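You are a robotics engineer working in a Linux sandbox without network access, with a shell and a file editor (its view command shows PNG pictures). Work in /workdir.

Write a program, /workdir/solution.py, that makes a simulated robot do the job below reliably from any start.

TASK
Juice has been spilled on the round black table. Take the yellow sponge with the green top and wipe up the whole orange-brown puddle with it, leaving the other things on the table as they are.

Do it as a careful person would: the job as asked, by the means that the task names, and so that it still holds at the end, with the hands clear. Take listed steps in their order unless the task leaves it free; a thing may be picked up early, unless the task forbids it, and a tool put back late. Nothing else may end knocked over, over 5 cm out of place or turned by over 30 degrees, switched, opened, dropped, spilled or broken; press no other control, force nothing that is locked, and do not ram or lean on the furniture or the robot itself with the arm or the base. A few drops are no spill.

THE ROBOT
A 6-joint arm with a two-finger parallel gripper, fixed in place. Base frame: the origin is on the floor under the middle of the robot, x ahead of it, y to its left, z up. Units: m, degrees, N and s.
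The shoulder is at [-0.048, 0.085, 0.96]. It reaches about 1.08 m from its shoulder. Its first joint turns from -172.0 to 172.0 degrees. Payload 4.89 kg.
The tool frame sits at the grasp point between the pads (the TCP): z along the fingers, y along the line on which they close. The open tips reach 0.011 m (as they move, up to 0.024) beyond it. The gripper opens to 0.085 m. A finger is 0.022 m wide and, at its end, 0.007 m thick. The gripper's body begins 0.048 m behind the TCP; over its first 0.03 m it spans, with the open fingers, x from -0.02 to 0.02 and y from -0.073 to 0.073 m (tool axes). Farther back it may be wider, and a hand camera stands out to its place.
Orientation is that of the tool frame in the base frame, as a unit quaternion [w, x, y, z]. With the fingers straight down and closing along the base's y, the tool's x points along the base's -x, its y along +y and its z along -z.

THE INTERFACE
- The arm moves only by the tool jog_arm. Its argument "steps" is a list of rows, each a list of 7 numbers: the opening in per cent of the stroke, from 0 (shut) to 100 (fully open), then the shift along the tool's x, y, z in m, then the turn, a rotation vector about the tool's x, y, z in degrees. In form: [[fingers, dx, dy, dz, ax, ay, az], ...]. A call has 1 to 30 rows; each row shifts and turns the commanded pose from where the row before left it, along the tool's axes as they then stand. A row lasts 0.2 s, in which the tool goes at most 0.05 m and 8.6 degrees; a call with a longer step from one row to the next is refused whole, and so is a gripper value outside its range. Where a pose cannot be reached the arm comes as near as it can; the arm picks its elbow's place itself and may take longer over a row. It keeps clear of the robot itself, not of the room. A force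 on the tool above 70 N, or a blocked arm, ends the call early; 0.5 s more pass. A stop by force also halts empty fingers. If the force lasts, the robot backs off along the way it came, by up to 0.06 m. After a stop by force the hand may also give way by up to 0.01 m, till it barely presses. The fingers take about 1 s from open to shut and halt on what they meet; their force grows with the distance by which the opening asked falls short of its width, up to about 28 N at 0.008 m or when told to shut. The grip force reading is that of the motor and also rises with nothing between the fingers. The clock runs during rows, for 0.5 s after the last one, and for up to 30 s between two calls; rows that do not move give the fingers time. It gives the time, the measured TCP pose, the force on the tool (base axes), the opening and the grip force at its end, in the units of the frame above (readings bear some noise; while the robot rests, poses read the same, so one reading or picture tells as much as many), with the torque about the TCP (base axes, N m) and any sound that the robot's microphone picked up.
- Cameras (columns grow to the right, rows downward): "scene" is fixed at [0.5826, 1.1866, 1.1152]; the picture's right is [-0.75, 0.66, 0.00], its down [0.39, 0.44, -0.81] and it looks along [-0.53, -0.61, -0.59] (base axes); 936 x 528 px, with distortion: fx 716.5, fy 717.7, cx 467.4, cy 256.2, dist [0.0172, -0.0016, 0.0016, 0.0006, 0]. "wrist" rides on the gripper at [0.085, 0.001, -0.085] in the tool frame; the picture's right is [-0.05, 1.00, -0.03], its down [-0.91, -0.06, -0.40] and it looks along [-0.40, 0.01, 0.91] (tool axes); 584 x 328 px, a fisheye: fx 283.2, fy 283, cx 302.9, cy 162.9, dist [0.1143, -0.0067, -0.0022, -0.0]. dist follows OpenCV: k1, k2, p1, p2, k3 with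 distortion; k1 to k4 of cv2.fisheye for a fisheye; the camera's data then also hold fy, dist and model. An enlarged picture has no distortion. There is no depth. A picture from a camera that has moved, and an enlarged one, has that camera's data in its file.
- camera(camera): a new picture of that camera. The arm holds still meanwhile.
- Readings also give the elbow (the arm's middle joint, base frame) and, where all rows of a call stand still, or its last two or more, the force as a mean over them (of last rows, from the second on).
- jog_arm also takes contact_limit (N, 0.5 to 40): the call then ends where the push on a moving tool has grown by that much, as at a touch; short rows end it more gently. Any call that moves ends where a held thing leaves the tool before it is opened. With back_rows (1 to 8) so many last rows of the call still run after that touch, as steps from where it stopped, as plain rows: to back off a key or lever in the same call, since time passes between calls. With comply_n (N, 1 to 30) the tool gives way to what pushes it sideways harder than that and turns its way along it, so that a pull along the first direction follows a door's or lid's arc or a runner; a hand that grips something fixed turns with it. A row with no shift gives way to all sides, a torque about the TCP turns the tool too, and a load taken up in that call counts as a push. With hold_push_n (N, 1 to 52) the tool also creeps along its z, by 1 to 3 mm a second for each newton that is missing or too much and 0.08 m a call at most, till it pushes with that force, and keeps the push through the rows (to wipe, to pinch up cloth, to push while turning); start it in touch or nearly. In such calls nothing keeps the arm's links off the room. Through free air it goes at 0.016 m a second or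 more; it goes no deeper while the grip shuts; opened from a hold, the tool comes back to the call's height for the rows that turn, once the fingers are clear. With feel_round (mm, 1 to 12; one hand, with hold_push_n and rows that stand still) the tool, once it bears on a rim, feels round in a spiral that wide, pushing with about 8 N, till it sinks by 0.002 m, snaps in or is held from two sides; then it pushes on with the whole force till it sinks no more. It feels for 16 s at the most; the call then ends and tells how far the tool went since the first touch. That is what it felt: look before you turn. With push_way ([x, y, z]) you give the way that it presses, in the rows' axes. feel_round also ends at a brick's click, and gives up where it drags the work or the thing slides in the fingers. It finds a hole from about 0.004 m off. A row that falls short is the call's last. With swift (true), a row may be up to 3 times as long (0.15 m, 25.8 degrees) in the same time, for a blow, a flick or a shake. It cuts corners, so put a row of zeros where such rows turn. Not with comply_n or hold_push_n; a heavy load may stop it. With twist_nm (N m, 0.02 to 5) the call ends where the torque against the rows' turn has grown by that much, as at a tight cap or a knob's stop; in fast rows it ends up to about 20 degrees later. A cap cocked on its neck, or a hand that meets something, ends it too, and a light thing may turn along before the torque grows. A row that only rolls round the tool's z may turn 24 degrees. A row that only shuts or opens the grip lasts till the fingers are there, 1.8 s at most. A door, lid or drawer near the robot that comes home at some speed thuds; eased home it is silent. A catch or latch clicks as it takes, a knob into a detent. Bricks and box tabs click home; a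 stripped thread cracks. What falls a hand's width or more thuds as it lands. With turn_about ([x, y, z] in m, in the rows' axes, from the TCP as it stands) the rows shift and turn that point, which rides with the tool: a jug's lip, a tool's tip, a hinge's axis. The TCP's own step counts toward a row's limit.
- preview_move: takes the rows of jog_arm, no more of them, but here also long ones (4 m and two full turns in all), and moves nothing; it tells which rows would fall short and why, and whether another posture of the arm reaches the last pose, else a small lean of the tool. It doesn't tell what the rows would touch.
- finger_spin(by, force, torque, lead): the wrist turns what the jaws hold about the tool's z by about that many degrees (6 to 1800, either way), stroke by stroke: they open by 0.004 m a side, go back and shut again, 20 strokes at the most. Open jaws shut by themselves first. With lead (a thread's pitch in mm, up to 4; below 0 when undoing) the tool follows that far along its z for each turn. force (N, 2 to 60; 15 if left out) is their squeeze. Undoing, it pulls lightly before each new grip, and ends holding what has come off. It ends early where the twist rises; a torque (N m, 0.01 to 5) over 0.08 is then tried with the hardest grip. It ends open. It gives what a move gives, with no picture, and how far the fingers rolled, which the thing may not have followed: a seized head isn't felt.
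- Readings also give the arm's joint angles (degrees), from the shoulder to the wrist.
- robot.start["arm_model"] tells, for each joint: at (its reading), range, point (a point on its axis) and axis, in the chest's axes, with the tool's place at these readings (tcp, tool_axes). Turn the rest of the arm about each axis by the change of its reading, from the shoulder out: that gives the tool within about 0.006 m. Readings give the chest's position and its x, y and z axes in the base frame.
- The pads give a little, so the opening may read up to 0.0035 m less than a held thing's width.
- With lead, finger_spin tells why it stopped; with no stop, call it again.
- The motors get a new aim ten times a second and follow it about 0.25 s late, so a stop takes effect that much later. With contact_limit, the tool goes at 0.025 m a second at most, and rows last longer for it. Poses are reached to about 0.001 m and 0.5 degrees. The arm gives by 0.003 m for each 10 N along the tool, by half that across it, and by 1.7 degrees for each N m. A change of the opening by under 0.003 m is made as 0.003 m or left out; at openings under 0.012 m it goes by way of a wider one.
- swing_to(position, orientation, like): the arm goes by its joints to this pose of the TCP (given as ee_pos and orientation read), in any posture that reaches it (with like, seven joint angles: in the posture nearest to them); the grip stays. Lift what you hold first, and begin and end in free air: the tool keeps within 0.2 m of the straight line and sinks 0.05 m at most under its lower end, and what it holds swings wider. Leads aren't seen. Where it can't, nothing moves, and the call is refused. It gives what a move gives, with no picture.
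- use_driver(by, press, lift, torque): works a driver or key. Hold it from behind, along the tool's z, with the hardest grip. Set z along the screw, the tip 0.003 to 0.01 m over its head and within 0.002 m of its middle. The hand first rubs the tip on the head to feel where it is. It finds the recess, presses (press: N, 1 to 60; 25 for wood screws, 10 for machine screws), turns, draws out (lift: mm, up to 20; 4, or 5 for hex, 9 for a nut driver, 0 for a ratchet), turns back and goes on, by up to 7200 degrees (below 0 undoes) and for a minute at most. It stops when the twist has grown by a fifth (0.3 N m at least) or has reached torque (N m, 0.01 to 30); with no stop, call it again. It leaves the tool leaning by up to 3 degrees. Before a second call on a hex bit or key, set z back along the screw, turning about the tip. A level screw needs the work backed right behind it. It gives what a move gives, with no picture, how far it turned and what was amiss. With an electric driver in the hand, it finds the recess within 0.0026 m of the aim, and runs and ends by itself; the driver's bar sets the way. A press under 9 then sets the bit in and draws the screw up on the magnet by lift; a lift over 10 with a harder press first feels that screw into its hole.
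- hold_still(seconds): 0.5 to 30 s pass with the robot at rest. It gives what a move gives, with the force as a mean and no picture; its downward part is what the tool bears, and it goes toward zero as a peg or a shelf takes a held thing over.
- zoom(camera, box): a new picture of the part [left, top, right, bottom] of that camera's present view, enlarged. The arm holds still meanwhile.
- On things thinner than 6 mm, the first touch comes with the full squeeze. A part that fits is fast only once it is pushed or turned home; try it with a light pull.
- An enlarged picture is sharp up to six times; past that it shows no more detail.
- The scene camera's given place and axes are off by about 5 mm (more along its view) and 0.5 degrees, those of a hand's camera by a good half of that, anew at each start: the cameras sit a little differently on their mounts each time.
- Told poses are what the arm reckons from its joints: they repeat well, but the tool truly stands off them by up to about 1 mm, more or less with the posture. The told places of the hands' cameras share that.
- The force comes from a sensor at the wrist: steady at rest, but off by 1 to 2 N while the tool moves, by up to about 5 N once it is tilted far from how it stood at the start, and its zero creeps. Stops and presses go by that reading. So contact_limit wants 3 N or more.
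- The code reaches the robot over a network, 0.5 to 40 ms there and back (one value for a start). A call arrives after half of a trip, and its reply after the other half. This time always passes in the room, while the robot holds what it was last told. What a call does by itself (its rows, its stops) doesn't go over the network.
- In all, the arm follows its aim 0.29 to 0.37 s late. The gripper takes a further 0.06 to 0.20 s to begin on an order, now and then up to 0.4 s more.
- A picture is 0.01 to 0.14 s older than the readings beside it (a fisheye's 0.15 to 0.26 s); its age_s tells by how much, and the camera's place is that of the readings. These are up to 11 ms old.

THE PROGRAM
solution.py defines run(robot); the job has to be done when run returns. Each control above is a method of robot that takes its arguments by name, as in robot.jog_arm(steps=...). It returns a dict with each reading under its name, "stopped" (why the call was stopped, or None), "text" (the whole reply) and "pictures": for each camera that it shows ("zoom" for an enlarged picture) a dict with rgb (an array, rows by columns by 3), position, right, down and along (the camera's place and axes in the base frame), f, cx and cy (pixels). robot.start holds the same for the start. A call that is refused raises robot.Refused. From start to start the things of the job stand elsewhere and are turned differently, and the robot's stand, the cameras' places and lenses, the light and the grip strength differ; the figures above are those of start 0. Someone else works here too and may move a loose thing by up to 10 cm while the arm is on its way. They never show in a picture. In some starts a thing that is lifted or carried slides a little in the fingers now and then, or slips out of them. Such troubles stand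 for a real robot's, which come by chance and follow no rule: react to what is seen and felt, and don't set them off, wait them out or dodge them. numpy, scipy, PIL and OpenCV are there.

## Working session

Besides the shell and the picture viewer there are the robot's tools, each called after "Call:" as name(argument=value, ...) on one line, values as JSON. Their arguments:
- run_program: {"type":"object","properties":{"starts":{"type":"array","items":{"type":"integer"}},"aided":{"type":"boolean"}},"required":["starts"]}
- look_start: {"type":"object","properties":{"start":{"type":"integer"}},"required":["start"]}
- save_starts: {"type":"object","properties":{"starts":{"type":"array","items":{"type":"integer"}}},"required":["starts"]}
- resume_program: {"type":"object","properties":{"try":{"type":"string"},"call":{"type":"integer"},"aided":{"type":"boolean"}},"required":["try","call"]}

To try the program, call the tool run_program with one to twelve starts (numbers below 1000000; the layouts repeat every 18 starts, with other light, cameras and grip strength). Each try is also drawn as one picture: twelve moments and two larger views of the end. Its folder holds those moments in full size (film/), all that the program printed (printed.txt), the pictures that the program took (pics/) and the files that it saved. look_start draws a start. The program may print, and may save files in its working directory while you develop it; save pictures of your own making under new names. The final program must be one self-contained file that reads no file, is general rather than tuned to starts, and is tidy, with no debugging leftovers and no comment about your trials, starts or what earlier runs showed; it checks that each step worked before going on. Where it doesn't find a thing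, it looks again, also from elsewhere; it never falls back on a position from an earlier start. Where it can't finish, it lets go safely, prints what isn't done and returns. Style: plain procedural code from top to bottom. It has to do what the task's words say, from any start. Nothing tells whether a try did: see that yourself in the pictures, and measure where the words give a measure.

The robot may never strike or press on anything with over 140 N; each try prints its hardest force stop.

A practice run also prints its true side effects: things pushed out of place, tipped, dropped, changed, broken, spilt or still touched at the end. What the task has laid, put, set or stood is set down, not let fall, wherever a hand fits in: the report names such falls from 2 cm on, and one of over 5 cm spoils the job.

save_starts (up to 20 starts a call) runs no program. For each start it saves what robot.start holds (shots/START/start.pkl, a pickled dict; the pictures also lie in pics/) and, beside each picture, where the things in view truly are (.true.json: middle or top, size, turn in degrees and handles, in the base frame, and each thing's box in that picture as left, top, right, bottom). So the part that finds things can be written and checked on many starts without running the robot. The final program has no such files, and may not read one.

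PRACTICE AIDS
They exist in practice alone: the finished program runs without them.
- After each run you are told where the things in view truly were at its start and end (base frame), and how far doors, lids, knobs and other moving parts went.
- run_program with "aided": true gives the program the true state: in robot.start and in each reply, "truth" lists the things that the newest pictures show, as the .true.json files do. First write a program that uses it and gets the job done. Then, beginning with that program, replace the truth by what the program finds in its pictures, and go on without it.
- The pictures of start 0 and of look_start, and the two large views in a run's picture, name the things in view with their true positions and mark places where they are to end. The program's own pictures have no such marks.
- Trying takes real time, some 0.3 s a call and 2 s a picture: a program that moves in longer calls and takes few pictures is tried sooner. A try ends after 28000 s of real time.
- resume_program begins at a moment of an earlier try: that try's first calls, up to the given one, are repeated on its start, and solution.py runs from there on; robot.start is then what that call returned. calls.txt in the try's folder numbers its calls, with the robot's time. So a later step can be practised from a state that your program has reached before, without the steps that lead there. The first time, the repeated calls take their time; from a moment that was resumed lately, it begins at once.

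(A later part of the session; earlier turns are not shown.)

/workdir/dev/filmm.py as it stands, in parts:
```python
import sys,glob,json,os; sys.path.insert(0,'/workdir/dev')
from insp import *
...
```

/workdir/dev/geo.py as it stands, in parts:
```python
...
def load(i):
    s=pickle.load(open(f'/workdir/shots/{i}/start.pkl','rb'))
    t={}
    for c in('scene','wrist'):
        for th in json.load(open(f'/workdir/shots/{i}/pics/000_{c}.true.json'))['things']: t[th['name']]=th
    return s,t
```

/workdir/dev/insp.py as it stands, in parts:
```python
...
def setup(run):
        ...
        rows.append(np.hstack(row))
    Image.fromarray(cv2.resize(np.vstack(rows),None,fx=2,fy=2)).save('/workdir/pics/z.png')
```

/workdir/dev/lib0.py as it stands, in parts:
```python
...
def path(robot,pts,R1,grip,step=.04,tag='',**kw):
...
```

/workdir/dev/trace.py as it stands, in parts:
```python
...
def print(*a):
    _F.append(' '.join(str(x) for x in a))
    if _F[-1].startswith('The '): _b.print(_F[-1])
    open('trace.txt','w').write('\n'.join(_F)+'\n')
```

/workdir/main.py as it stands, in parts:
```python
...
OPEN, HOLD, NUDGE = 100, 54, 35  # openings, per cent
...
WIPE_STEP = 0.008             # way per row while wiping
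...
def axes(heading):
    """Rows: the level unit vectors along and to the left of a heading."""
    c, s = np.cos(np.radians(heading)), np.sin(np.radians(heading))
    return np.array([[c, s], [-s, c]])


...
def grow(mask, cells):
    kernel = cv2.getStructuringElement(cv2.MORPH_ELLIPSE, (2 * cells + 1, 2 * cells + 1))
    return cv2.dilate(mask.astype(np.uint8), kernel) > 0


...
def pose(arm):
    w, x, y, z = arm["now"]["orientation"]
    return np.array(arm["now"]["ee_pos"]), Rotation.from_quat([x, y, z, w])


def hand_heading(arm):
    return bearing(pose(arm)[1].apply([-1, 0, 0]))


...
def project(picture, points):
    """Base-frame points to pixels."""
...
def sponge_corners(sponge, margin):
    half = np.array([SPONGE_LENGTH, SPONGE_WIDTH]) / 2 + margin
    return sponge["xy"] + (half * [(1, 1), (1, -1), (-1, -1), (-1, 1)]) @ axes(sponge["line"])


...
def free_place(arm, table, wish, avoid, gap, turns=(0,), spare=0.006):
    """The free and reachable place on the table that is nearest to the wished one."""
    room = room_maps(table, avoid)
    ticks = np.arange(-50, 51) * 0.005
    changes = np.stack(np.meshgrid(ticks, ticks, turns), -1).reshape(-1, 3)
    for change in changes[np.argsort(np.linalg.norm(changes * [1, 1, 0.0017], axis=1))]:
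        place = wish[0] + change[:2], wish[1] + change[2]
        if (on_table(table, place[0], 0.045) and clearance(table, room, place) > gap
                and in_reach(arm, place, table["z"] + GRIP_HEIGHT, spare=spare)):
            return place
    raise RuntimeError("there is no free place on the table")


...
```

```bash
cd /workdir && cat > dev/maps.py <<'E'
import sys,glob,re; sys.path.insert(0,'/workdir/dev')
from insp import *
tiles=[]
for run in sys.argv[1:]:
    P,T,spill,ins=setup(run)
    def top(p,g=1.5):
        uv=M.project(p,np.dstack([T['grid'],np.full(spill.shape,T['seen_z'])])).astype(np.float32)
        return np.clip(cv2.remap(p['rgb'],uv,None,1)*g,0,255).astype(np.uint8)
    im=top(P[1])//2+top(P[2])//2
    for m,col in((T['things'],(0,255,0)),(T['tall'],(255,255,255)),(T['juice'],(255,0,255)),(spill,(0,255,255))): im[M.grow(m,2)&~M.grow(m,1)]=col
    tr=open(f'runs/{run}/trace.txt').read()
    v=[float(x) for x in re.findall(r'-?\d+\.\d*',re.search(r'plan_strokes -> (.*)',tr).group(1))]
    for xy in np.array(v[1:]).reshape(-1,2):
        c=M.sponge_corners({'xy':xy,'line':v[0]},0)
        cv2.polylines(im,[np.rint((c-T['grid'][0,0])/M.CELL).astype(np.int32)],True,(255,255,0))
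    r,c=np.argwhere(spill).mean(0).astype(int)
    a=im[50:370,50:370][::-1].copy(); b=top(ins[-1][0],2)[r-60:r+60,50:370][::-1]
    cv2.putText(a,run,(2,12),0,.45,(0,255,255)); tiles.append(np.vstack([a,b]))
while len(tiles)%6: tiles.append(tiles[0]*0)
Image.fromarray(np.vstack([np.hstack(tiles[i:i+6]) for i in range(0,len(tiles),6)])).save('pics/z.png')
E
python3 dev/maps.py $(ls runs | grep 011); cut -c1-200 runs/011_start33/trace.txt | sed -n 9,110p
```

```text
   jog 17.0 [0.0363, 0.8291, 0.591] F [0.6, 1.1, -1.1] T [-0.11, 0.09, -0.02] w 0.0853 g 0.1 el 72.4  
feel_table -> True {centre:[0.0559 0.804 ], radius:0.2898, z:0.5467, seen_z:0.5517, juice:<(420, 420) sum 1630>, tall:<(420, 420) sum 1971>, things:<(420, 420) sum 3313>}
plan_grasp -> None 
close_in -> {xy:[0.2385 0.9509], line:-17.8463, z:0.5517, misfit:0.1442} 
plan_grasp -> None 
   jog 19.1 [0.0363, 0.8291, 0.591] F [1.0, 1.0, -1.1] T [-0.08, 0.14, 0.0] w 0.03 g 0.0 el 72.4  
   jog 21.0 [0.0361, 0.8286, 0.7466] F [0.7, 1.1, -1.0] T [-0.12, 0.1, -0.01] w 0.03 g 0.0 el 78.2  
   jog 23.9 [0.233, 0.921, 0.6672] F [0.7, 1.1, -0.1] T [-0.15, 0.1, 0.0] w 0.03 g 0.1 el 46.8  
plan_grasp -> None 
free_place -> ([0.2198 0.8753], 161.4715) 
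   jog 25.8 [0.2428, 0.9683, 0.6186] F [0.9, 1.1, -0.8] T [-0.1, 0.11, 0.0] w 0.03 g 0.0 el 34.8  
   jog 27.7 [0.2432, 0.969, 0.6019] F [1.0, 1.1, 0.5] T [-0.1, 0.15, 0.03] w 0.03 g 0.0 el 32.2  
   jog 29.0 [0.2432, 0.9692, 0.5996] F [0.9, 1.0, 1.6] T [-0.04, 0.1, 0.01] w 0.03 g 0.2 el 31.8  
   jog 30.3 [0.2432, 0.9692, 0.5982] F [1.0, 1.4, 2.7] T [-0.11, 0.13, 0.02] w 0.03 g 0.2 el 31.6  
press -> 3.5000 
   jog 32.8 [0.2359, 0.9404, 0.5982] F [1.3, 4.5, 2.6] T [-0.12, 0.11, -0.04] w 0.03 g 0.0 el 44.2  
   jog 35.1 [0.2358, 0.9399, 0.6475] F [1.1, 1.5, -1.1] T [-0.11, 0.13, 0.0] w 0.03 g 0.2 el 48.8  
   jog 36.8 [0.2357, 0.94, 0.7467] F [1.0, 0.7, -1.4] T [0.0, 0.11, 0.0] w 0.03 g 0.2 el 54.1  
   jog 38.9 [0.2342, 0.9207, 0.6669] F [0.7, 0.8, -0.1] T [-0.12, 0.09, 0.01] w 0.03 g 0.0 el 46.5  
plan_grasp -> None 
free_place -> ([0.2274 0.8732], 161.5668) 
   jog 40.6 [0.2359, 0.9409, 0.6187] F [0.9, 0.9, -0.9] T [-0.06, 0.1, 0.01] w 0.03 g 0.1 el 46.0  
   jog 42.5 [0.2358, 0.9409, 0.6021] F [0.8, 1.0, 0.2] T [-0.06, 0.08, 0.01] w 0.03 g 0.2 el 44.3  
   jog 43.8 [0.2358, 0.941, 0.5993] F [0.8, 1.8, 1.8] T [-0.11, 0.08, 0.0] w 0.03 g 0.1 el 44.0  
   jog 45.1 [0.2361, 0.9412, 0.598] F [1.1, 1.5, 3.0] T [-0.11, 0.12, 0.04] w 0.03 g 0.7 el 43.7  
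press -> 3.9000 
   jog 47.6 [0.233, 0.9117, 0.5986] F [1.4, 3.7, 2.1] T [-0.05, 0.12, 0.01] w 0.03 g 0.1 el 53.7  
   jog 49.9 [0.2328, 0.9109, 0.6471] F [1.1, 1.4, -1.6] T [-0.05, 0.12, 0.0] w 0.03 g 0.1 el 57.7  
   jog 51.6 [0.2327, 0.9108, 0.7468] F [0.6, 1.0, -1.4] T [-0.01, 0.06, -0.03] w 0.03 g 0.1 el 62.6  
   jog 53.7 [0.2266, 0.8941, 0.6661] F [0.7, 0.6, -0.2] T [-0.08, 0.09, 0.01] w 0.03 g 0.0 el 55.7  
plan_grasp -> ([0.2352 0.8923], 155.7406) 
   jog 55.8 [0.2267, 0.8941, 0.6662] F [0.7, 0.4, 0.0] T [-0.07, 0.1, 0.0] w 0.0853 g 0.2 el 55.7  
draw_nearer -> None 
   jog 57.5 [0.2278, 0.8943, 0.7467] F [0.5, 0.8, -1.1] T [-0.06, 0.07, -0.03] w 0.0853 g 0.1 el 57.8  
   jog 60.4 [0.1768, 0.6913, 0.9476] F [0.6, 0.8, -0.5] T [-0.12, 0.11, 0.0] w 0.0853 g 0.1 el 88.4  
   jog 63.1 [-0.0635, 0.6909, 0.9473] F [0.6, 0.4, -0.2] T [-0.03, 0.1, 0.0] w 0.0853 g 0.1 el 88.3  
survey -> {xy:[0.2284 0.8933], line:-17.7398, z:0.5537, misfit:0.0530} {centre:[0.0561 0.8034], radius:0.2889, z:0.5467, seen_z:0.5537, juice:<(420, 420) sum 1620>, tall:<(420, 420) sum 1991>, things:
plan_grasp -> ([0.2284 0.8933], 162.2602) 
   jog 67.3 [0.2567, 0.8837, 0.6658] F [0.5, 0.9, 0.1] T [-0.11, 0.07, 0.09] w 0.0853 g 0.1 el 27.1  
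   jog 69.0 [0.2286, 0.8935, 0.6218] F [0.7, 0.9, -0.5] T [-0.11, 0.11, 0.07] w 0.0853 g 0.1 el 23.0  
close_in -> {xy:[0.2363 0.8935], line:-18.1107, z:0.5494, misfit:0.0205} 
plan_grasp -> ([0.2363 0.8935], 161.8893) 
   jog 70.5 [0.2361, 0.8937, 0.6067] F [0.1, 0.9, 0.0] T [-0.13, 0.01, 0.05] w 0.0853 g 0.0 el 20.5  
   jog 73.2 [0.2357, 0.8935, 0.5768] F [0.2, 0.7, -0.1] T [-0.07, 0.03, 0.05] w 0.0853 g 0.1 el 16.2  
   jog 75.1 [0.2366, 0.894, 0.5789] F [0.8, 0.7, 2.7] T [-0.12, 0.09, 0.06] w 0.0481 g 6.2 el 16.3  
   jog 76.8 [0.2353, 0.8937, 0.5965] F [0.4, 1.1, -0.9] T [-0.11, 0.1, 0.05] w 0.0477 g 5.1 el 19.1  
seat_in_hand -> 0.0540 
pick_up -> 0.0540 
plan_strokes -> (87.4136, [[[0.1667 0.8924]  [0.0282 0.8986]] [[0.1686 0.9349]  [0.0301 0.9411]]]) 
   jog 78.2 [0.2351, 0.894, 0.5983] F [0.4, 1.0, -1.0] T [-0.1, 0.09, 0.05] w 0.0477 g 4.8 el 19.4  
   jog 81.5 [0.1679, 0.892, 0.5983] F [1.0, 1.0, -0.8] T [-0.09, 0.14, 0.02] w 0.0477 g 4.9 el 55.1  
carry -> True 
   jog 83.2 [0.1678, 0.8916, 0.5836] F [1.0, 0.1, -0.7] T [-0.01, 0.14, 0.03] w 0.0477 g 5.0 el 54.1  
   jog 84.7 [0.1677, 0.8918, 0.58] F [0.8, 0.7, 1.9] T [-0.07, 0.1, 0.02] w 0.0481 g 6.0 el 53.8  
   jog 86.0 [0.1676, 0.8923, 0.5777] F [0.5, 0.1, 4.2] T [-0.06, 0.05, 0.0] w 0.0481 g 6.6 el 53.2  
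press -> 5.0000 
   jog 90.8 [0.0291, 0.8986, 0.5776] F [3.6, 0.9, 3.4] T [-0.06, 0.08, 0.0] w 0.0481 g 6.1 el 52.9  
   jog 96.7 [0.1654, 0.935, 0.5756] F [-3.3, 1.0, 4.9] T [-0.1, 0.11, -0.01] w 0.0481 g 6.3 el 38.2  
   jog 102.6 [0.0311, 0.8989, 0.5769] F [4.0, 0.2, 3.4] T [0.0, 0.08, 0.03] w 0.0481 g 6.1 el 52.5  
   jog 108.5 [0.1654, 0.9355, 0.5751] F [-3.4, 0.5, 4.6] T [-0.02, 0.12, 0.0] w 0.0481 g 6.6 el 37.7  
   jog 114.4 [0.0315, 0.8992, 0.5762] F [3.7, 0.1, 4.0] T [0.0, 0.0, -0.01] w 0.0481 g 6.5 el 52.7  
   jog 120.3 [0.1652, 0.9348, 0.5759] F [-3.1, 1.3, 4.1] T [-0.08, 0.1, -0.02] w 0.0481 g 6.9 el 38.2  
   jog 126.2 [0.0311, 0.8991, 0.5771] F [4.0, 0.4, 3.1] T [0.01, 0.1, 0.02] w 0.0481 g 6.0 el 52.7  
   jog 132.1 [0.1648, 0.9363, 0.5749] F [-3.8, 0.6, 5.0] T [-0.02, 0.12, -0.01] w 0.0481 g 6.0 el 37.5  
   jog 138.0 [0.0317, 0.8986, 0.5757] F [4.2, 0.2, 4.2] T [0.02, 0.0, 0.01] w 0.0481 g 6.7 el 52.7  
   jog 143.9 [0.1649, 0.9355, 0.5741] F [-3.7, 1.5, 5.3] T [-0.09, 0.14, -0.01] w 0.0481 g 7.0 el 37.8  
   jog 145.8 [0.167, 0.9345, 0.5952] F [0.4, 0.5, -1.4] T [-0.01, 0.06, -0.03] w 0.0477 g 5.2 el 40.1  
seat_in_hand -> 0.0530 
wipe -> True 
free_place -> ([0.2285 0.9109], 152.1537) 
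   jog 147.2 [0.167, 0.9346, 0.5991] F [0.6, 0.7, -1.4] T [-0.04, 0.07, 0.0] w 0.0477 g 4.8 el 40.4  
   jog 150.2 [0.2284, 0.9107, 0.5984] F [0.2, 1.1, -0.9] T [-0.15, 0.04, 0.05] w 0.0477 g 4.6 el 19.2  
carry -> True 
   jog 151.5 [0.2284, 0.9107, 0.5985] F [0.3, 1.4, -0.9] T [-0.19, 0.06, 0.08] w 0.0477 g 5.0 el 19.3  
   jog 153.2 [0.229, 0.9113, 0.5835] F [0.6, 0.8, -0.2] T [-0.11, 0.07, 0.05] w 0.0477 g 5.0 el 16.3  
   jog 154.5 [0.229, 0.9114, 0.5811] F [0.6, 1.1, 0.9] T [-0.14, 0.09, 0.08] w 0.0477 g 5.4 el 15.7  
   jog 155.8 [0.229, 0.9113, 0.5798] F [0.4, 1.0, 1.7] T [-0.12, 0.08, 0.07] w 0.0481 g 5.7 el 15.4  
press -> 2.6000 
   jog 157.7 [0.2291, 0.9111, 0.5791] F [0.5, 0.9, -0.3] T [-0.11, 0.08, 0.06] w 0.0848 g 0.0 el 15.7  
   jog 160.6 [0.2288, 0.9115, 0.7473] F [0.5, 0.8, -1.1] T [-0.07, 0.12, 0.03] w 0.0848 g 0.1 el 27.3  
let_go -> None 
   jog 163.7 [0.1704, 0.8842, 0.7466] F [0.5, 0.3, -0.9] T [-0.02, 0.07, 0.0] w 0.0848 g 0.1 el 50.1  
   jog 165.8 [0.0296, 0.8905, 0.7469] F [0.3, 0.0, -0.5] T [0.02, 0.03, -0.01] w 0.0848 g 0.1 el 50.1  
juice_left -> <(420, 420) sum 0> 
The juice is wiped up and the sponge is back on the table.
```

View /workdir/pics/z.png

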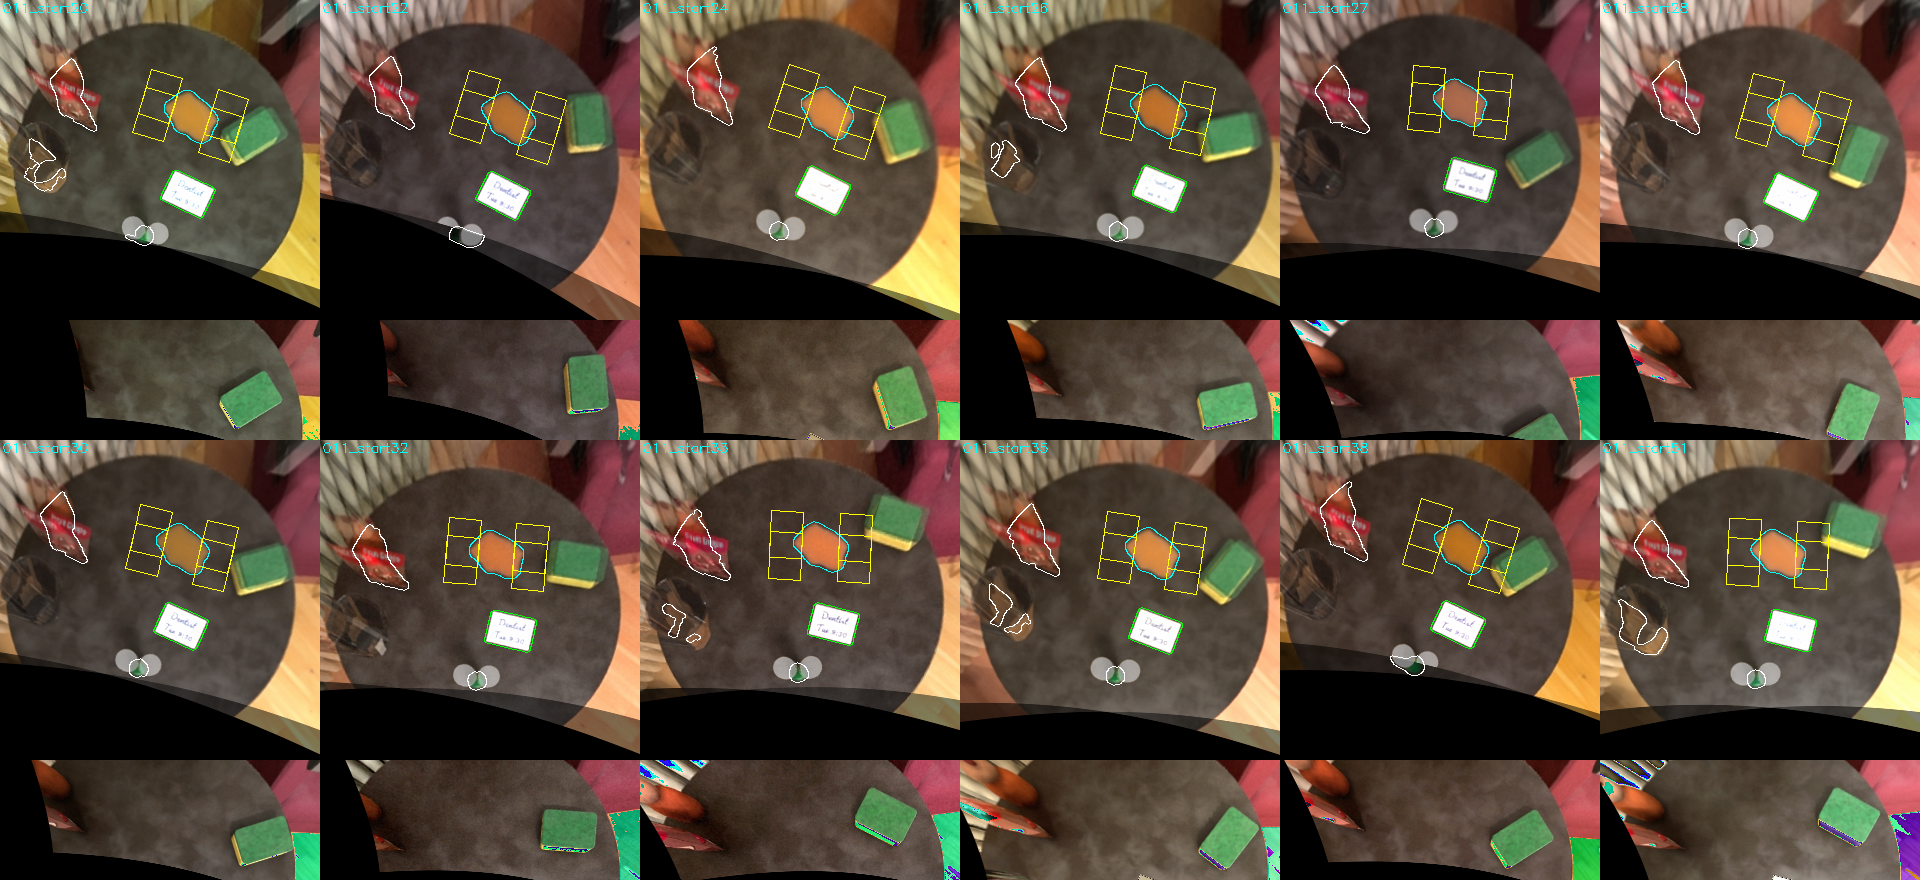

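```bash
cd /workdir && cut -c1-220 runs/011_start27/trace.txt | sed -n 1,45p; head -12 runs/011_start27/calls.txt | cut -c1-160; cat > dev/stat.py <<'E'
import sys,re,numpy as np
for run in sys.argv[1:]:
    tr=open(f'/workdir/runs/{run}/trace.txt').read()
    F=np.array([eval(x) for x in re.findall(r' F (\[.*?\])',tr)])
    el=[float(x) for x in re.findall(r' el (\S+)',tr)]
    print(run,'maxF',np.linalg.norm(F,axis=1).max().round(1),'min el',min(el),'press',re.findall(r'press -> (\S+?)0* ',tr),'seat',re.findall(r'seat_in_hand -> (\S+)',tr),'surveys',tr.count('survey ->'),'stops',[s[:60] for s in re.findall(r'stopped in row \d+: (.*)',tr)][1:], 'dz',[round(float(a)-float(b),4) for a,b in re.findall(r'feel_table.* z:(\S+), seen_z:(\S+),',tr)], re.findall(r"\[['\"].*",tr))
E
python3 dev/stat.py $(ls runs | grep 011)
```

```text
find_table -> {centre:[0.1077 0.8055], radius:0.2849, z:0.5442} 
   jog 3.6 [0.2206, 0.686, 0.9443] F [-0.3, 0.5, 0.0] T [-0.08, -0.05, -0.02] w 0.0851 g 0.0 el 88.1  
   jog 6.1 [-0.0189, 0.6986, 0.9433] F [1.0, 0.3, -0.3] T [-0.02, 0.12, 0.0] w 0.0851 g 0.1 el 88.4  
survey -> {xy:[0.2918 0.798 ], line:31.3139, z:0.5462, misfit:0.0092} {centre:[0.1009 0.8086], radius:0.2880, z:0.5442, seen_z:0.5462, juice:<(420, 420) sum 1448>, tall:<(420, 420) sum 1638>, things:<(420, 420) sum 3061>
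whole_puddle -> <(420, 420) sum 1448> 
free_place -> ([0.0809 0.8386], 87.1030) 
   jog 9.8 [0.0807, 0.838, 0.611] F [-0.5, 0.8, 0.6] T [-0.14, -0.07, -0.02] w 0.0851 g 0.0 el 71.5  
   jog 14.8 [0.081, 0.8375, 0.5564] F [-0.4, 0.3, 0.2] T [-0.06, -0.07, -0.02] w 0.0851 g 0.0 el 67.8 stopped in row 22: the force on the tool changed by as much as was asked; the commanded pose now lies on the row's lin
   jog 16.4 [0.0808, 0.8374, 0.5863] F [0.2, 0.1, -0.5] T [0.01, 0.03, -0.03] w 0.0851 g 0.0 el 70.1  
feel_table -> True {centre:[0.1009 0.8086], radius:0.2880, z:0.5421, seen_z:0.5462, juice:<(420, 420) sum 1448>, tall:<(420, 420) sum 1638>, things:<(420, 420) sum 3061>}
plan_grasp -> ([0.2918 0.798 ], 31.3139) 
   jog 18.3 [0.0823, 0.8373, 0.742] F [0.2, -0.2, -0.4] T [0.05, 0.02, -0.01] w 0.0851 g 0.0 el 76.1  
   jog 21.4 [0.2651, 0.7822, 0.6619] F [-0.1, 0.5, 0.0] T [-0.05, -0.01, -0.04] w 0.0851 g 0.0 el 75.3  
   jog 23.0 [0.2922, 0.7973, 0.617] F [-0.8, 0.0, 0.1] T [0.01, -0.1, -0.02] w 0.0851 g 0.1 el 68.4  
close_in -> {xy:[0.2866 0.7974], line:30.9664, z:0.5427, misfit:0.0297} 
plan_grasp -> ([0.2866 0.7974], 30.9664) 
   jog 24.6 [0.286, 0.7976, 0.6024] F [-0.3, 0.2, -0.5] T [0.01, -0.05, -0.02] w 0.0851 g 0.1 el 67.8  
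   jog 27.2 [0.2867, 0.7973, 0.5726] F [-0.8, 1.0, -0.4] T [-0.1, -0.13, -0.05] w 0.0851 g 0.1 el 66.0  
   jog 29.3 [0.2865, 0.7978, 0.5736] F [-0.5, -0.2, 3.1] T [-0.05, 0.01, -0.03] w 0.0481 g 6.9 el 66.0  
   jog 30.9 [0.2872, 0.7973, 0.5926] F [-0.6, -0.4, -1.2] T [0.1, -0.12, -0.03] w 0.0476 g 5.4 el 67.4  
seat_in_hand -> 0.0550 
pick_up -> 0.0550 
plan_strokes -> (84.5066, [[[0.2109 0.8963]  [0.0783 0.9091]] [[0.2142 0.9309]  [0.0816 0.9436]]]) 
   jog 32.3 [0.2871, 0.7974, 0.5933] F [-0.4, -0.2, 0.1] T [0.03, -0.04, -0.04] w 0.0476 g 5.3 el 67.5  
   jog 34.9 [0.21, 0.896, 0.5945] F [-0.3, -0.7, -0.3] T [0.11, -0.07, -0.02] w 0.0476 g 5.5 el 51.4  
carry -> True 
   jog 36.8 [0.2101, 0.8961, 0.5796] F [0.6, 0.0, 0.6] T [-0.04, 0.07, 0.02] w 0.0476 g 5.6 el 50.1  
   jog 38.2 [0.2101, 0.8961, 0.5751] F [0.1, -0.6, 2.1] T [0.07, 0.0, 0.02] w 0.0481 g 5.9 el 49.7  
   jog 39.5 [0.2103, 0.8965, 0.5727] F [0.0, -0.3, 4.3] T [0.0, 0.01, 0.01] w 0.0481 g 6.8 el 49.5  
   jog 40.7 [0.2105, 0.8971, 0.5718] F [0.0, -0.5, 6.0] T [-0.08, 0.04, 0.02] w 0.0483 g 6.5 el 49.2  
press -> 6.3000 
   jog 45.4 [0.0806, 0.9083, 0.5715] F [3.8, 0.2, 4.5] T [-0.03, -0.02, 0.0] w 0.0481 g 6.6 el 49.6  
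   jog 50.8 [0.2111, 0.9307, 0.5712] F [-3.6, 0.8, 5.1] T [-0.03, 0.02, -0.04] w 0.0481 g 6.8 el 36.8  
   jog 56.3 [0.0817, 0.9098, 0.5715] F [3.2, -0.4, 4.5] T [0.01, -0.04, -0.02] w 0.0481 g 6.5 el 48.7  
   jog 61.7 [0.2105, 0.9312, 0.5714] F [-3.2, 0.4, 4.5] T [0.02, 0.01, -0.03] w 0.0481 g 6.6 el 36.6  
   jog 67.2 [0.0815, 0.9089, 0.5713] F [3.1, -0.2, 4.0] T [0.02, -0.02, -0.02] w 0.0481 g 6.0 el 49.2  
   jog 72.7 [0.2109, 0.9314, 0.5704] F [-3.9, -0.2, 5.4] T [0.06, 0.04, -0.02] w 0.0481 g 7.0 el 36.3  
   jog 78.1 [0.0817, 0.909, 0.5707] F [3.8, -0.1, 4.4] T [0.02, -0.01, 0.0] w 0.0481 g 6.7 el 49.1  
   jog 83.5 [0.2111, 0.9312, 0.5703] F [-3.4, 0.7, 5.7] T [-0.11, 0.1, -0.01] w 0.0481 g 6.7 el 36.7  
   jog 89.0 [0.0815, 0.9092, 0.5705] F [3.1, -0.7, 5.2] T [0.02, -0.08, -0.04] w 0.0481 g 6.6 el 48.9  
   jog 94.5 [0.2103, 0.9321, 0.5703] F [-4.5, 0.2, 5.4] T [0.01, -0.08, -0.06] w 0.0481 g 6.9 el 36.1  
   jog 96.1 [0.2118, 0.931, 0.5919] F [0.5, 0.0, -0.4] T [-0.01, 0.06, 0.0] w 0.0476 g 5.2 el 38.7  
seat_in_hand -> 0.0550 
wipe -> True 
free_place -> ([0.2866 0.7974], 30.9664) 
1 0.0 s camera
2 3.6 s jog_arm
3 3.7 s camera
4 6.1 s jog_arm
5 6.2 s camera
6 9.8 s jog_arm
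7 14.8 s jog_arm
8 16.4 s jog_arm
9 18.3 s jog_arm
10 21.4 s jog_arm
11 21.4 s camera
12 23.0 s jog_arm
011_start20 maxF 10.0 min el 63.6 press ['6.3', '2.5'] seat ['0.0600', '0.0600'] surveys 1 stops [] dz [0.0058] []
011_start22 maxF 7.0 min el 33.0 press ['5.6', '2.4'] seat ['0.0540', '0.0540'] surveys 1 stops [] dz [-0.0037] []
011_start24 maxF 7.0 min el 56.3 press ['5.6', '2.8'] seat ['0.0520', '0.0520'] surveys 1 stops [] dz [-0.0069] []
011_start26 maxF 6.8 min el 63.4 press ['5.7', '2.6'] seat ['0.0530', '0.0530'] surveys 1 stops [] dz [-0.0059] []
011_start27 maxF 7.0 min el 36.1 press ['6.3', '2.6'] seat ['0.0550', '0.0550'] surveys 2 stops [] dz [-0.0041] []
011_start28 maxF 8.1 min el 56.9 press ['5.1', '2.4'] seat ['0.0580', '0.0570'] surveys 1 stops [] dz [0.0011] []
011_start30 maxF 8.4 min el 52.7 press ['5.1', '2.7'] seat ['0.0600', '0.0590'] surveys 1 stops [] dz [0.0036] []
011_start32 maxF 7.7 min el 15.7 press ['5.1', '3.'] seat ['0.0560', '0.0550'] surveys 1 stops [] dz [0.0005] []
011_start33 maxF 6.6 min el 15.4 press ['3.5', '3.9', '5.', '2.6'] seat ['0.0540', '0.0530'] surveys 2 stops [] dz [-0.005] []
011_start35 maxF 8.2 min el 53.4 press ['5.4', '2.5'] seat ['0.0610', '0.0600'] surveys 1 stops [] dz [0.0043] []
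011_start38 maxF 7.3 min el 63.0 press ['5.3', '2.7'] seat ['0.0580', '0.0580'] surveys 1 stops [] dz [0.0002] []
011_start51 maxF 7.1 min el 15.1 press ['3.4', '3.4', '5.3', '2.8'] seat ['0.0640', '0.0640'] surveys 2 stops [] dz [0.0069] []
```

```bash
cd /workdir && sed -i 's/changes \* \[1, 1, 0.0017\]/changes * [1, 1, 0.001]/' main.py && cat > dev/mkfault.py <<'E'
import pickle,sys,json
plan=json.loads(sys.argv[1])
keys={tuple(round(float(v),4) for v in pickle.load(open(f'/workdir/shots/{i}/start.pkl','rb'))['pictures']['scene']['position']):f for i,f in plan.items()}
src=open('/workdir/main.py').read()+open('/workdir/dev/trace.py').read()+f'\n_KEYS={keys!r}\n'+r'''
_run2=run
def run(robot):
    global survey,close_in,take_picture,move,carry
    k=min(_KEYS,key=lambda k:np.linalg.norm(np.array(k)-robot.start['pictures']['scene']['position'])); f=_KEYS[k]
    print('The fault:',f)
    n={'c':0}
    def once(at=1):
        n['c']+=1; return n['c']==at
    def drop(arm):
        print('DROP')
        z=[0]*6
        robot.jog_arm(steps=[[100]+z,[100]+z])
        here,t=pose(arm); up=[float(v) for v in t.inv().apply([0,0,.025])]
        arm['now']=dict(robot.jog_arm(steps=[[100]+up+[0,0,0],[HOLD]+z,[HOLD]+z])); arm['now']['stopped']='the held thing left the tool'
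        return False
    if f[0]=='survey':
        s0=survey
        def survey(*a,**k):
            r=s0(*a,**k)
            return {**r,'xy':r['xy']+f[1:3],'line':r['line']+f[3]} if once() else r
    if f[0]=='late':
        c0=close_in
        def close_in(*a,**k):
            r=c0(*a,**k)
            return {**r,'xy':r['xy']+np.array(f[1:3])@axes(hand_heading(a[0])),'line':r['line']+f[3]} if once() else r
    if f[0]=='blind':
        t0=take_picture
        def take_picture(arm,camera):
            p=t0(arm,camera)
            if camera=='scene': p['tints']*=0
            return p
    if f[0] in('carry','stroke'):
        m0=move
        def move(arm,points,goal=None,step=0.04,**o):
            pts=np.atleast_2d(points)
            if arm['opening']==HOLD and len(pts)==2 and (step==WIPE_STEP)==(f[0]=='stroke') and once(f[1]):
                here,t=pose(arm)
                m0(arm,here+(pts[-1]-here)*f[2],t*Rotation.from_rotvec((t.inv()*goal).as_rotvec()*f[2]),step)
                return drop(arm)
            return m0(arm,points,goal,step,**o)
    _run2(robot)
'''
open('/workdir/solution.py','w').write(src)
E
python3 dev/mkfault.py '{"0":["carry",1,0.6],"1":["carry",1,1.0],"3":["stroke",1,0.45],"5":["stroke",2,0.6],"6":["carry",2,0.3],"7":["survey",-0.06,-0.07,30],"8":["survey",0.03,0.02,-20],"10":["late",0,0.025,0],"12":["late",-0.06,0.0,0],"16":["late",-0.03,-0.045,25],"17":["blind"],"9":["stroke",1,1.0]}'
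```

```text
(no output)
```

Call:
run_program(starts=[0,1,3,5,6,7,8,10,12,16,17,9])

```text
start 0: the program ran to its end; ended at 147 s after 65 calls; force stops 0; side effects: none; picture: runs/012_start0/film.png
truly, at the start (base frame, m): sponge middle [0.285, 0.808, 0.57]; tube cap middle [0.088, 0.677, 0.632], turned -20.0 degrees; vitamin tube middle [0.088, 0.677, 0.595], turned -20.0 degrees; appointment card middle [0.158, 0.774, 0.554], turned -15.0 degrees
truly, at the end (base frame, m): sponge middle [0.284, 0.805, 0.57]; sweet bag middle [-0.082, 0.876, 0.609], turned -15.0 degrees; felt fox middle [-0.116, 0.944, 0.595], turned -10.0 degrees; appointment card middle [0.158, 0.774, 0.554], turned -15.0 degrees; tube cap middle [0.088, 0.677, 0.632], turned -20.0 degrees; drinking glass middle [-0.119, 0.757, 0.617], turned -30.0 degrees; vitamin tube middle [0.088, 0.677, 0.595], turned -20.0 degrees; round table middle [0.09, 0.818, 0.279], turned -10.0 degrees
The fault: ['carry', 1, 0.6]
The juice is wiped up and the sponge is back on the table.

start 1: the program ran to its end; ended at 140 s after 65 calls; force stops 0; side effects: none; picture: runs/012_start1/film.png
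truly, at the start (base frame, m): sponge middle [0.214, 0.943, 0.566]; tube cap middle [0.037, 0.645, 0.628], turned -20.0 degrees; vitamin tube middle [0.037, 0.645, 0.59], turned -20.0 degrees
truly, at the end (base frame, m): sponge middle [0.215, 0.942, 0.566]; sweet bag middle [-0.133, 0.844, 0.604], turned -15.0 degrees; tube cap middle [0.037, 0.645, 0.628], turned -20.0 degrees; appointment card middle [0.108, 0.742, 0.55], turned -15.0 degrees; felt fox middle [-0.167, 0.912, 0.59], turned -10.0 degrees; vitamin tube middle [0.037, 0.645, 0.59], turned -20.0 degrees; drinking glass middle [-0.17, 0.726, 0.612], turned -30.0 degrees; round table middle [0.04, 0.786, 0.274], turned -10.0 degrees
The fault: ['carry', 1, 1.0]
The juice is wiped up and the sponge is back on the table.

start 3: the program ran to its end; ended at 157 s after 70 calls; force stops 0; side effects: none; picture: runs/012_start3/film.png
truly, at the start (base frame, m): sponge middle [0.381, 0.855, 0.564]; tube cap middle [0.158, 0.626, 0.626], turned -25.0 degrees; drinking glass middle [-0.04, 0.727, 0.61], turned -35.0 degrees; vitamin tube middle [0.158, 0.626, 0.589], turned -25.0 degrees; sweet bag middle [0.009, 0.842, 0.603], turned -20.0 degrees; appointment card middle [0.237, 0.716, 0.548], turned -20.0 degrees; felt fox middle [-0.018, 0.913, 0.589], turned -15.0 degrees
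truly, at the end (base frame, m): sponge middle [0.382, 0.852, 0.564]; sweet bag middle [0.009, 0.842, 0.603], turned -20.0 degrees; felt fox middle [-0.018, 0.913, 0.589], turned -15.0 degrees; appointment card middle [0.237, 0.716, 0.548], turned -20.0 degrees; tube cap middle [0.158, 0.626, 0.626], turned -25.0 degrees; vitamin tube middle [0.158, 0.626, 0.589], turned -25.0 degrees; drinking glass middle [-0.04, 0.727, 0.61], turned -35.0 degrees; round table middle [0.174, 0.766, 0.273], turned -15.0 degrees; black dish middle [-0.237, 0.978, 0.728], turned -29.0 degrees
The fault: ['stroke', 1, 0.45]
The juice is wiped up and the sponge is back on the table.

start 5: the program ran to its end; ended at 160 s after 72 calls; force stops 0; side effects: none; picture: runs/012_start5/film.png
truly, at the start (base frame, m): sponge middle [0.29, 0.854, 0.569]; drinking glass middle [-0.1, 0.722, 0.615], turned -30.0 degrees; flower pot middle [-0.504, 0.782, 0.795], turned -40.0 degrees
truly, at the end (base frame, m): sponge middle [0.291, 0.853, 0.569]; sweet bag middle [-0.062, 0.84, 0.607], turned -15.0 degrees; felt fox middle [-0.095, 0.908, 0.593], turned -10.0 degrees; appointment card middle [0.177, 0.736, 0.553], turned -15.0 degrees; tube cap middle [0.106, 0.639, 0.63], turned -20.0 degrees; vitamin tube middle [0.106, 0.639, 0.593], turned -20.0 degrees; drinking glass middle [-0.1, 0.722, 0.615], turned -30.0 degrees; round table middle [0.11, 0.78, 0.277], turned -10.0 degrees
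The fault: ['stroke', 2, 0.6]
The juice is wiped up and the sponge is back on the table.

start 6: the program ran to its end; ended at 142 s after 65 calls; force stops 0; side effects: none; picture: runs/012_start6/film.png
truly, at the start (base frame, m): sponge middle [0.464, 0.774, 0.568]; drinking glass middle [0.046, 0.708, 0.615], turned -42.0 degrees; tube cap middle [0.232, 0.587, 0.63], turned -32.0 degrees; vitamin tube middle [0.232, 0.587, 0.593], turned -32.0 degrees; sweet bag middle [0.106, 0.817, 0.607], turned -27.0 degrees
truly, at the end (base frame, m): sponge middle [0.469, 0.777, 0.568]; sweet bag middle [0.106, 0.817, 0.607], turned -27.0 degrees; appointment card middle [0.321, 0.668, 0.553], turned -27.0 degrees; felt fox middle [0.087, 0.89, 0.593], turned -22.0 degrees; tube cap middle [0.232, 0.587, 0.63], turned -32.0 degrees; vitamin tube middle [0.232, 0.587, 0.593], turned -32.0 degrees; drinking glass middle [0.046, 0.708, 0.615], turned -42.0 degrees; round table middle [0.263, 0.724, 0.277], turned -22.0 degrees
The fault: ['carry', 2, 0.3]
The juice is wiped up and the sponge is back on the table.

start 7: the program ran to its end; ended at 122 s after 54 calls; force stops 0; side effects: none; picture: runs/012_start7/film.png
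truly, at the start (base frame, m): sponge middle [0.384, 0.88, 0.571]; tube cap middle [0.168, 0.64, 0.633], turned -23.0 degrees; vitamin tube middle [0.168, 0.64, 0.595], turned -23.0 degrees; appointment card middle [0.244, 0.733, 0.555], turned -18.0 degrees; drinking glass middle [-0.034, 0.734, 0.617], turned -33.0 degrees
truly, at the end (base frame, m): sponge middle [0.386, 0.879, 0.571]; sweet bag middle [0.011, 0.85, 0.609], turned -18.0 degrees; felt fox middle [-0.018, 0.92, 0.595], turned -13.0 degrees; appointment card middle [0.244, 0.733, 0.555], turned -18.0 degrees; tube cap middle [0.168, 0.64, 0.633], turned -23.0 degrees; vitamin tube middle [0.168, 0.64, 0.595], turned -23.0 degrees; drinking glass middle [-0.034, 0.734, 0.617], turned -33.0 degrees; round table middle [0.179, 0.78, 0.279], turned -13.0 degrees; black dish middle [-0.224, 0.99, 0.735], turned -12.0 degrees
The fault: ['survey', -0.06, -0.07, 30]
The juice is wiped up and the sponge is back on the table.

start 8: the program ran to its end; ended at 131 s after 55 calls; force stops 0; side effects: none; picture: runs/012_start8/film.png
truly, at the start (base frame, m): sponge middle [0.371, 0.762, 0.574]; drinking glass middle [-0.034, 0.69, 0.62], turned -38.0 degrees; tube cap middle [0.16, 0.581, 0.636], turned -28.0 degrees; sweet bag middle [0.02, 0.802, 0.612], turned -23.0 degrees; vitamin tube middle [0.16, 0.581, 0.598], turned -28.0 degrees; felt fox middle [-0.004, 0.874, 0.598], turned -18.0 degrees; appointment card middle [0.244, 0.668, 0.558], turned -23.0 degrees; round table middle [0.182, 0.72, 0.282], turned -18.0 degrees
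truly, at the end (base frame, m): sponge middle [0.372, 0.759, 0.574]; sweet bag middle [0.02, 0.802, 0.612], turned -23.0 degrees; appointment card middle [0.244, 0.668, 0.558], turned -23.0 degrees; felt fox middle [-0.004, 0.874, 0.598], turned -18.0 degrees; tube cap middle [0.16, 0.581, 0.636], turned -28.0 degrees; vitamin tube middle [0.16, 0.581, 0.598], turned -28.0 degrees; drinking glass middle [-0.034, 0.69, 0.62], turned -38.0 degrees; round table middle [0.182, 0.72, 0.282], turned -18.0 degrees
The fault: ['survey', 0.03, 0.02, -20]
The juice is wiped up and the sponge is back on the table.

start 10: the program ran to its end; ended at 126 s after 54 calls; force stops 0; side effects: none; picture: runs/012_start10/film.png
truly, at the start (base frame, m): sponge middle [0.406, 0.751, 0.562]; tube cap middle [0.199, 0.596, 0.624], turned -30.0 degrees; vitamin tube middle [0.199, 0.596, 0.586], turned -30.0 degrees; appointment card middle [0.285, 0.679, 0.546], turned -25.0 degrees
truly, at the end (base frame, m): sponge middle [0.386, 0.761, 0.562]; sweet bag middle [0.068, 0.823, 0.6], turned -25.0 degrees; felt fox middle [0.046, 0.895, 0.586], turned -20.0 degrees; appointment card middle [0.285, 0.679, 0.546], turned -25.0 degrees; tube cap middle [0.199, 0.596, 0.624], turned -30.0 degrees; vitamin tube middle [0.199, 0.596, 0.586], turned -30.0 degrees; drinking glass middle [0.01, 0.713, 0.608], turned -40.0 degrees; round table middle [0.226, 0.734, 0.27], turned -20.0 degrees
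The fault: ['late', 0, 0.025, 0]
The juice is wiped up and the sponge is back on the table.

start 12: the program ran to its end; ended at 148 s after 62 calls; force stops 0; side effects: none; picture: runs/012_start12/film.png
truly, at the start (base frame, m): sponge middle [0.407, 0.801, 0.569]
truly, at the end (base frame, m): sponge middle [0.401, 0.798, 0.569]; sweet bag middle [0.036, 0.837, 0.608], turned -24.0 degrees; felt fox middle [0.014, 0.91, 0.594], turned -19.0 degrees; appointment card middle [0.256, 0.697, 0.553], turned -24.0 degrees; tube cap middle [0.17, 0.613, 0.631], turned -29.0 degrees; vitamin tube middle [0.17, 0.613, 0.594], turned -29.0 degrees; drinking glass middle [-0.02, 0.727, 0.616], turned -39.0 degrees; round table middle [0.196, 0.751, 0.278], turned -19.0 degrees
The fault: ['late', -0.06, 0.0, 0]
The juice is wiped up and the sponge is back on the table.

start 16: the program ran to its end; ended at 144 s after 64 calls; force stops 0; side effects: none; picture: runs/012_start16/film.png
truly, at the start (base frame, m): sponge middle [0.275, 0.778, 0.558]; tube cap middle [0.084, 0.66, 0.62], turned -20.0 degrees; vitamin tube middle [0.084, 0.66, 0.582], turned -20.0 degrees; appointment card middle [0.156, 0.757, 0.542], turned -15.0 degrees
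truly, at the end (base frame, m): sponge middle [0.268, 0.795, 0.558]; sweet bag middle [-0.083, 0.862, 0.596], turned -15.0 degrees; felt fox middle [-0.116, 0.93, 0.582], turned -10.0 degrees; appointment card middle [0.156, 0.757, 0.542], turned -15.0 degrees; tube cap middle [0.084, 0.66, 0.62], turned -20.0 degrees; vitamin tube middle [0.084, 0.66, 0.582], turned -20.0 degrees; drinking glass middle [-0.122, 0.744, 0.604], turned -30.0 degrees; round table middle [0.089, 0.801, 0.266], turned -10.0 degrees; black dish middle [-0.345, 0.983, 0.722], turned -39.0 degrees
The fault: ['late', -0.03, -0.045, 25]
The juice is wiped up and the sponge is back on the table.

start 17: the program ran to its end; ended at 107 s after 51 calls; force stops 0; side effects: none; picture: runs/012_start17/film.png
truly, at the start (base frame, m): sponge middle [0.333, 0.815, 0.574]; tube cap middle [0.116, 0.619, 0.636], turned -26.0 degrees; vitamin tube middle [0.116, 0.619, 0.598], turned -26.0 degrees; drinking glass middle [-0.081, 0.721, 0.62], turned -36.0 degrees; appointment card middle [0.196, 0.708, 0.558], turned -21.0 degrees; sweet bag middle [-0.032, 0.835, 0.612], turned -21.0 degrees; round table middle [0.133, 0.758, 0.282], turned -16.0 degrees; felt fox middle [-0.058, 0.906, 0.598], turned -16.0 degrees
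truly, at the end (base frame, m): sponge middle [0.333, 0.817, 0.574]; sweet bag middle [-0.032, 0.835, 0.612], turned -21.0 degrees; tube cap middle [0.116, 0.619, 0.636], turned -26.0 degrees; appointment card middle [0.196, 0.708, 0.558], turned -21.0 degrees; felt fox middle [-0.058, 0.906, 0.598], turned -16.0 degrees; vitamin tube middle [0.116, 0.619, 0.598], turned -26.0 degrees; drinking glass middle [-0.081, 0.721, 0.62], turned -36.0 degrees; round table middle [0.133, 0.758, 0.282], turned -16.0 degrees
The fault: ['blind']
The juice is wiped up and the sponge is back on the table.

start 9: the program ran to its end; ended at 164 s after 75 calls; force stops 0; side effects: none; picture: runs/012_start9/film.png
truly, at the start (base frame, m): sponge middle [0.288, 0.802, 0.558]; tube cap middle [0.09, 0.673, 0.62], turned -21.0 degrees; vitamin tube middle [0.09, 0.673, 0.583], turned -21.0 degrees; drinking glass middle [-0.115, 0.758, 0.604], turned -31.0 degrees; appointment card middle [0.163, 0.769, 0.542], turned -16.0 degrees; sweet bag middle [-0.075, 0.876, 0.597], turned -16.0 degrees
truly, at the end (base frame, m): sponge middle [0.288, 0.804, 0.558]; tube cap middle [0.09, 0.673, 0.62], turned -21.0 degrees; drinking glass middle [-0.115, 0.758, 0.604], turned -31.0 degrees; vitamin tube middle [0.09, 0.673, 0.583], turned -21.0 degrees; sweet bag middle [-0.075, 0.876, 0.597], turned -16.0 degrees
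The fault: ['stroke', 1, 1.0]
The juice is wiped up and the sponge is back on the table.
```

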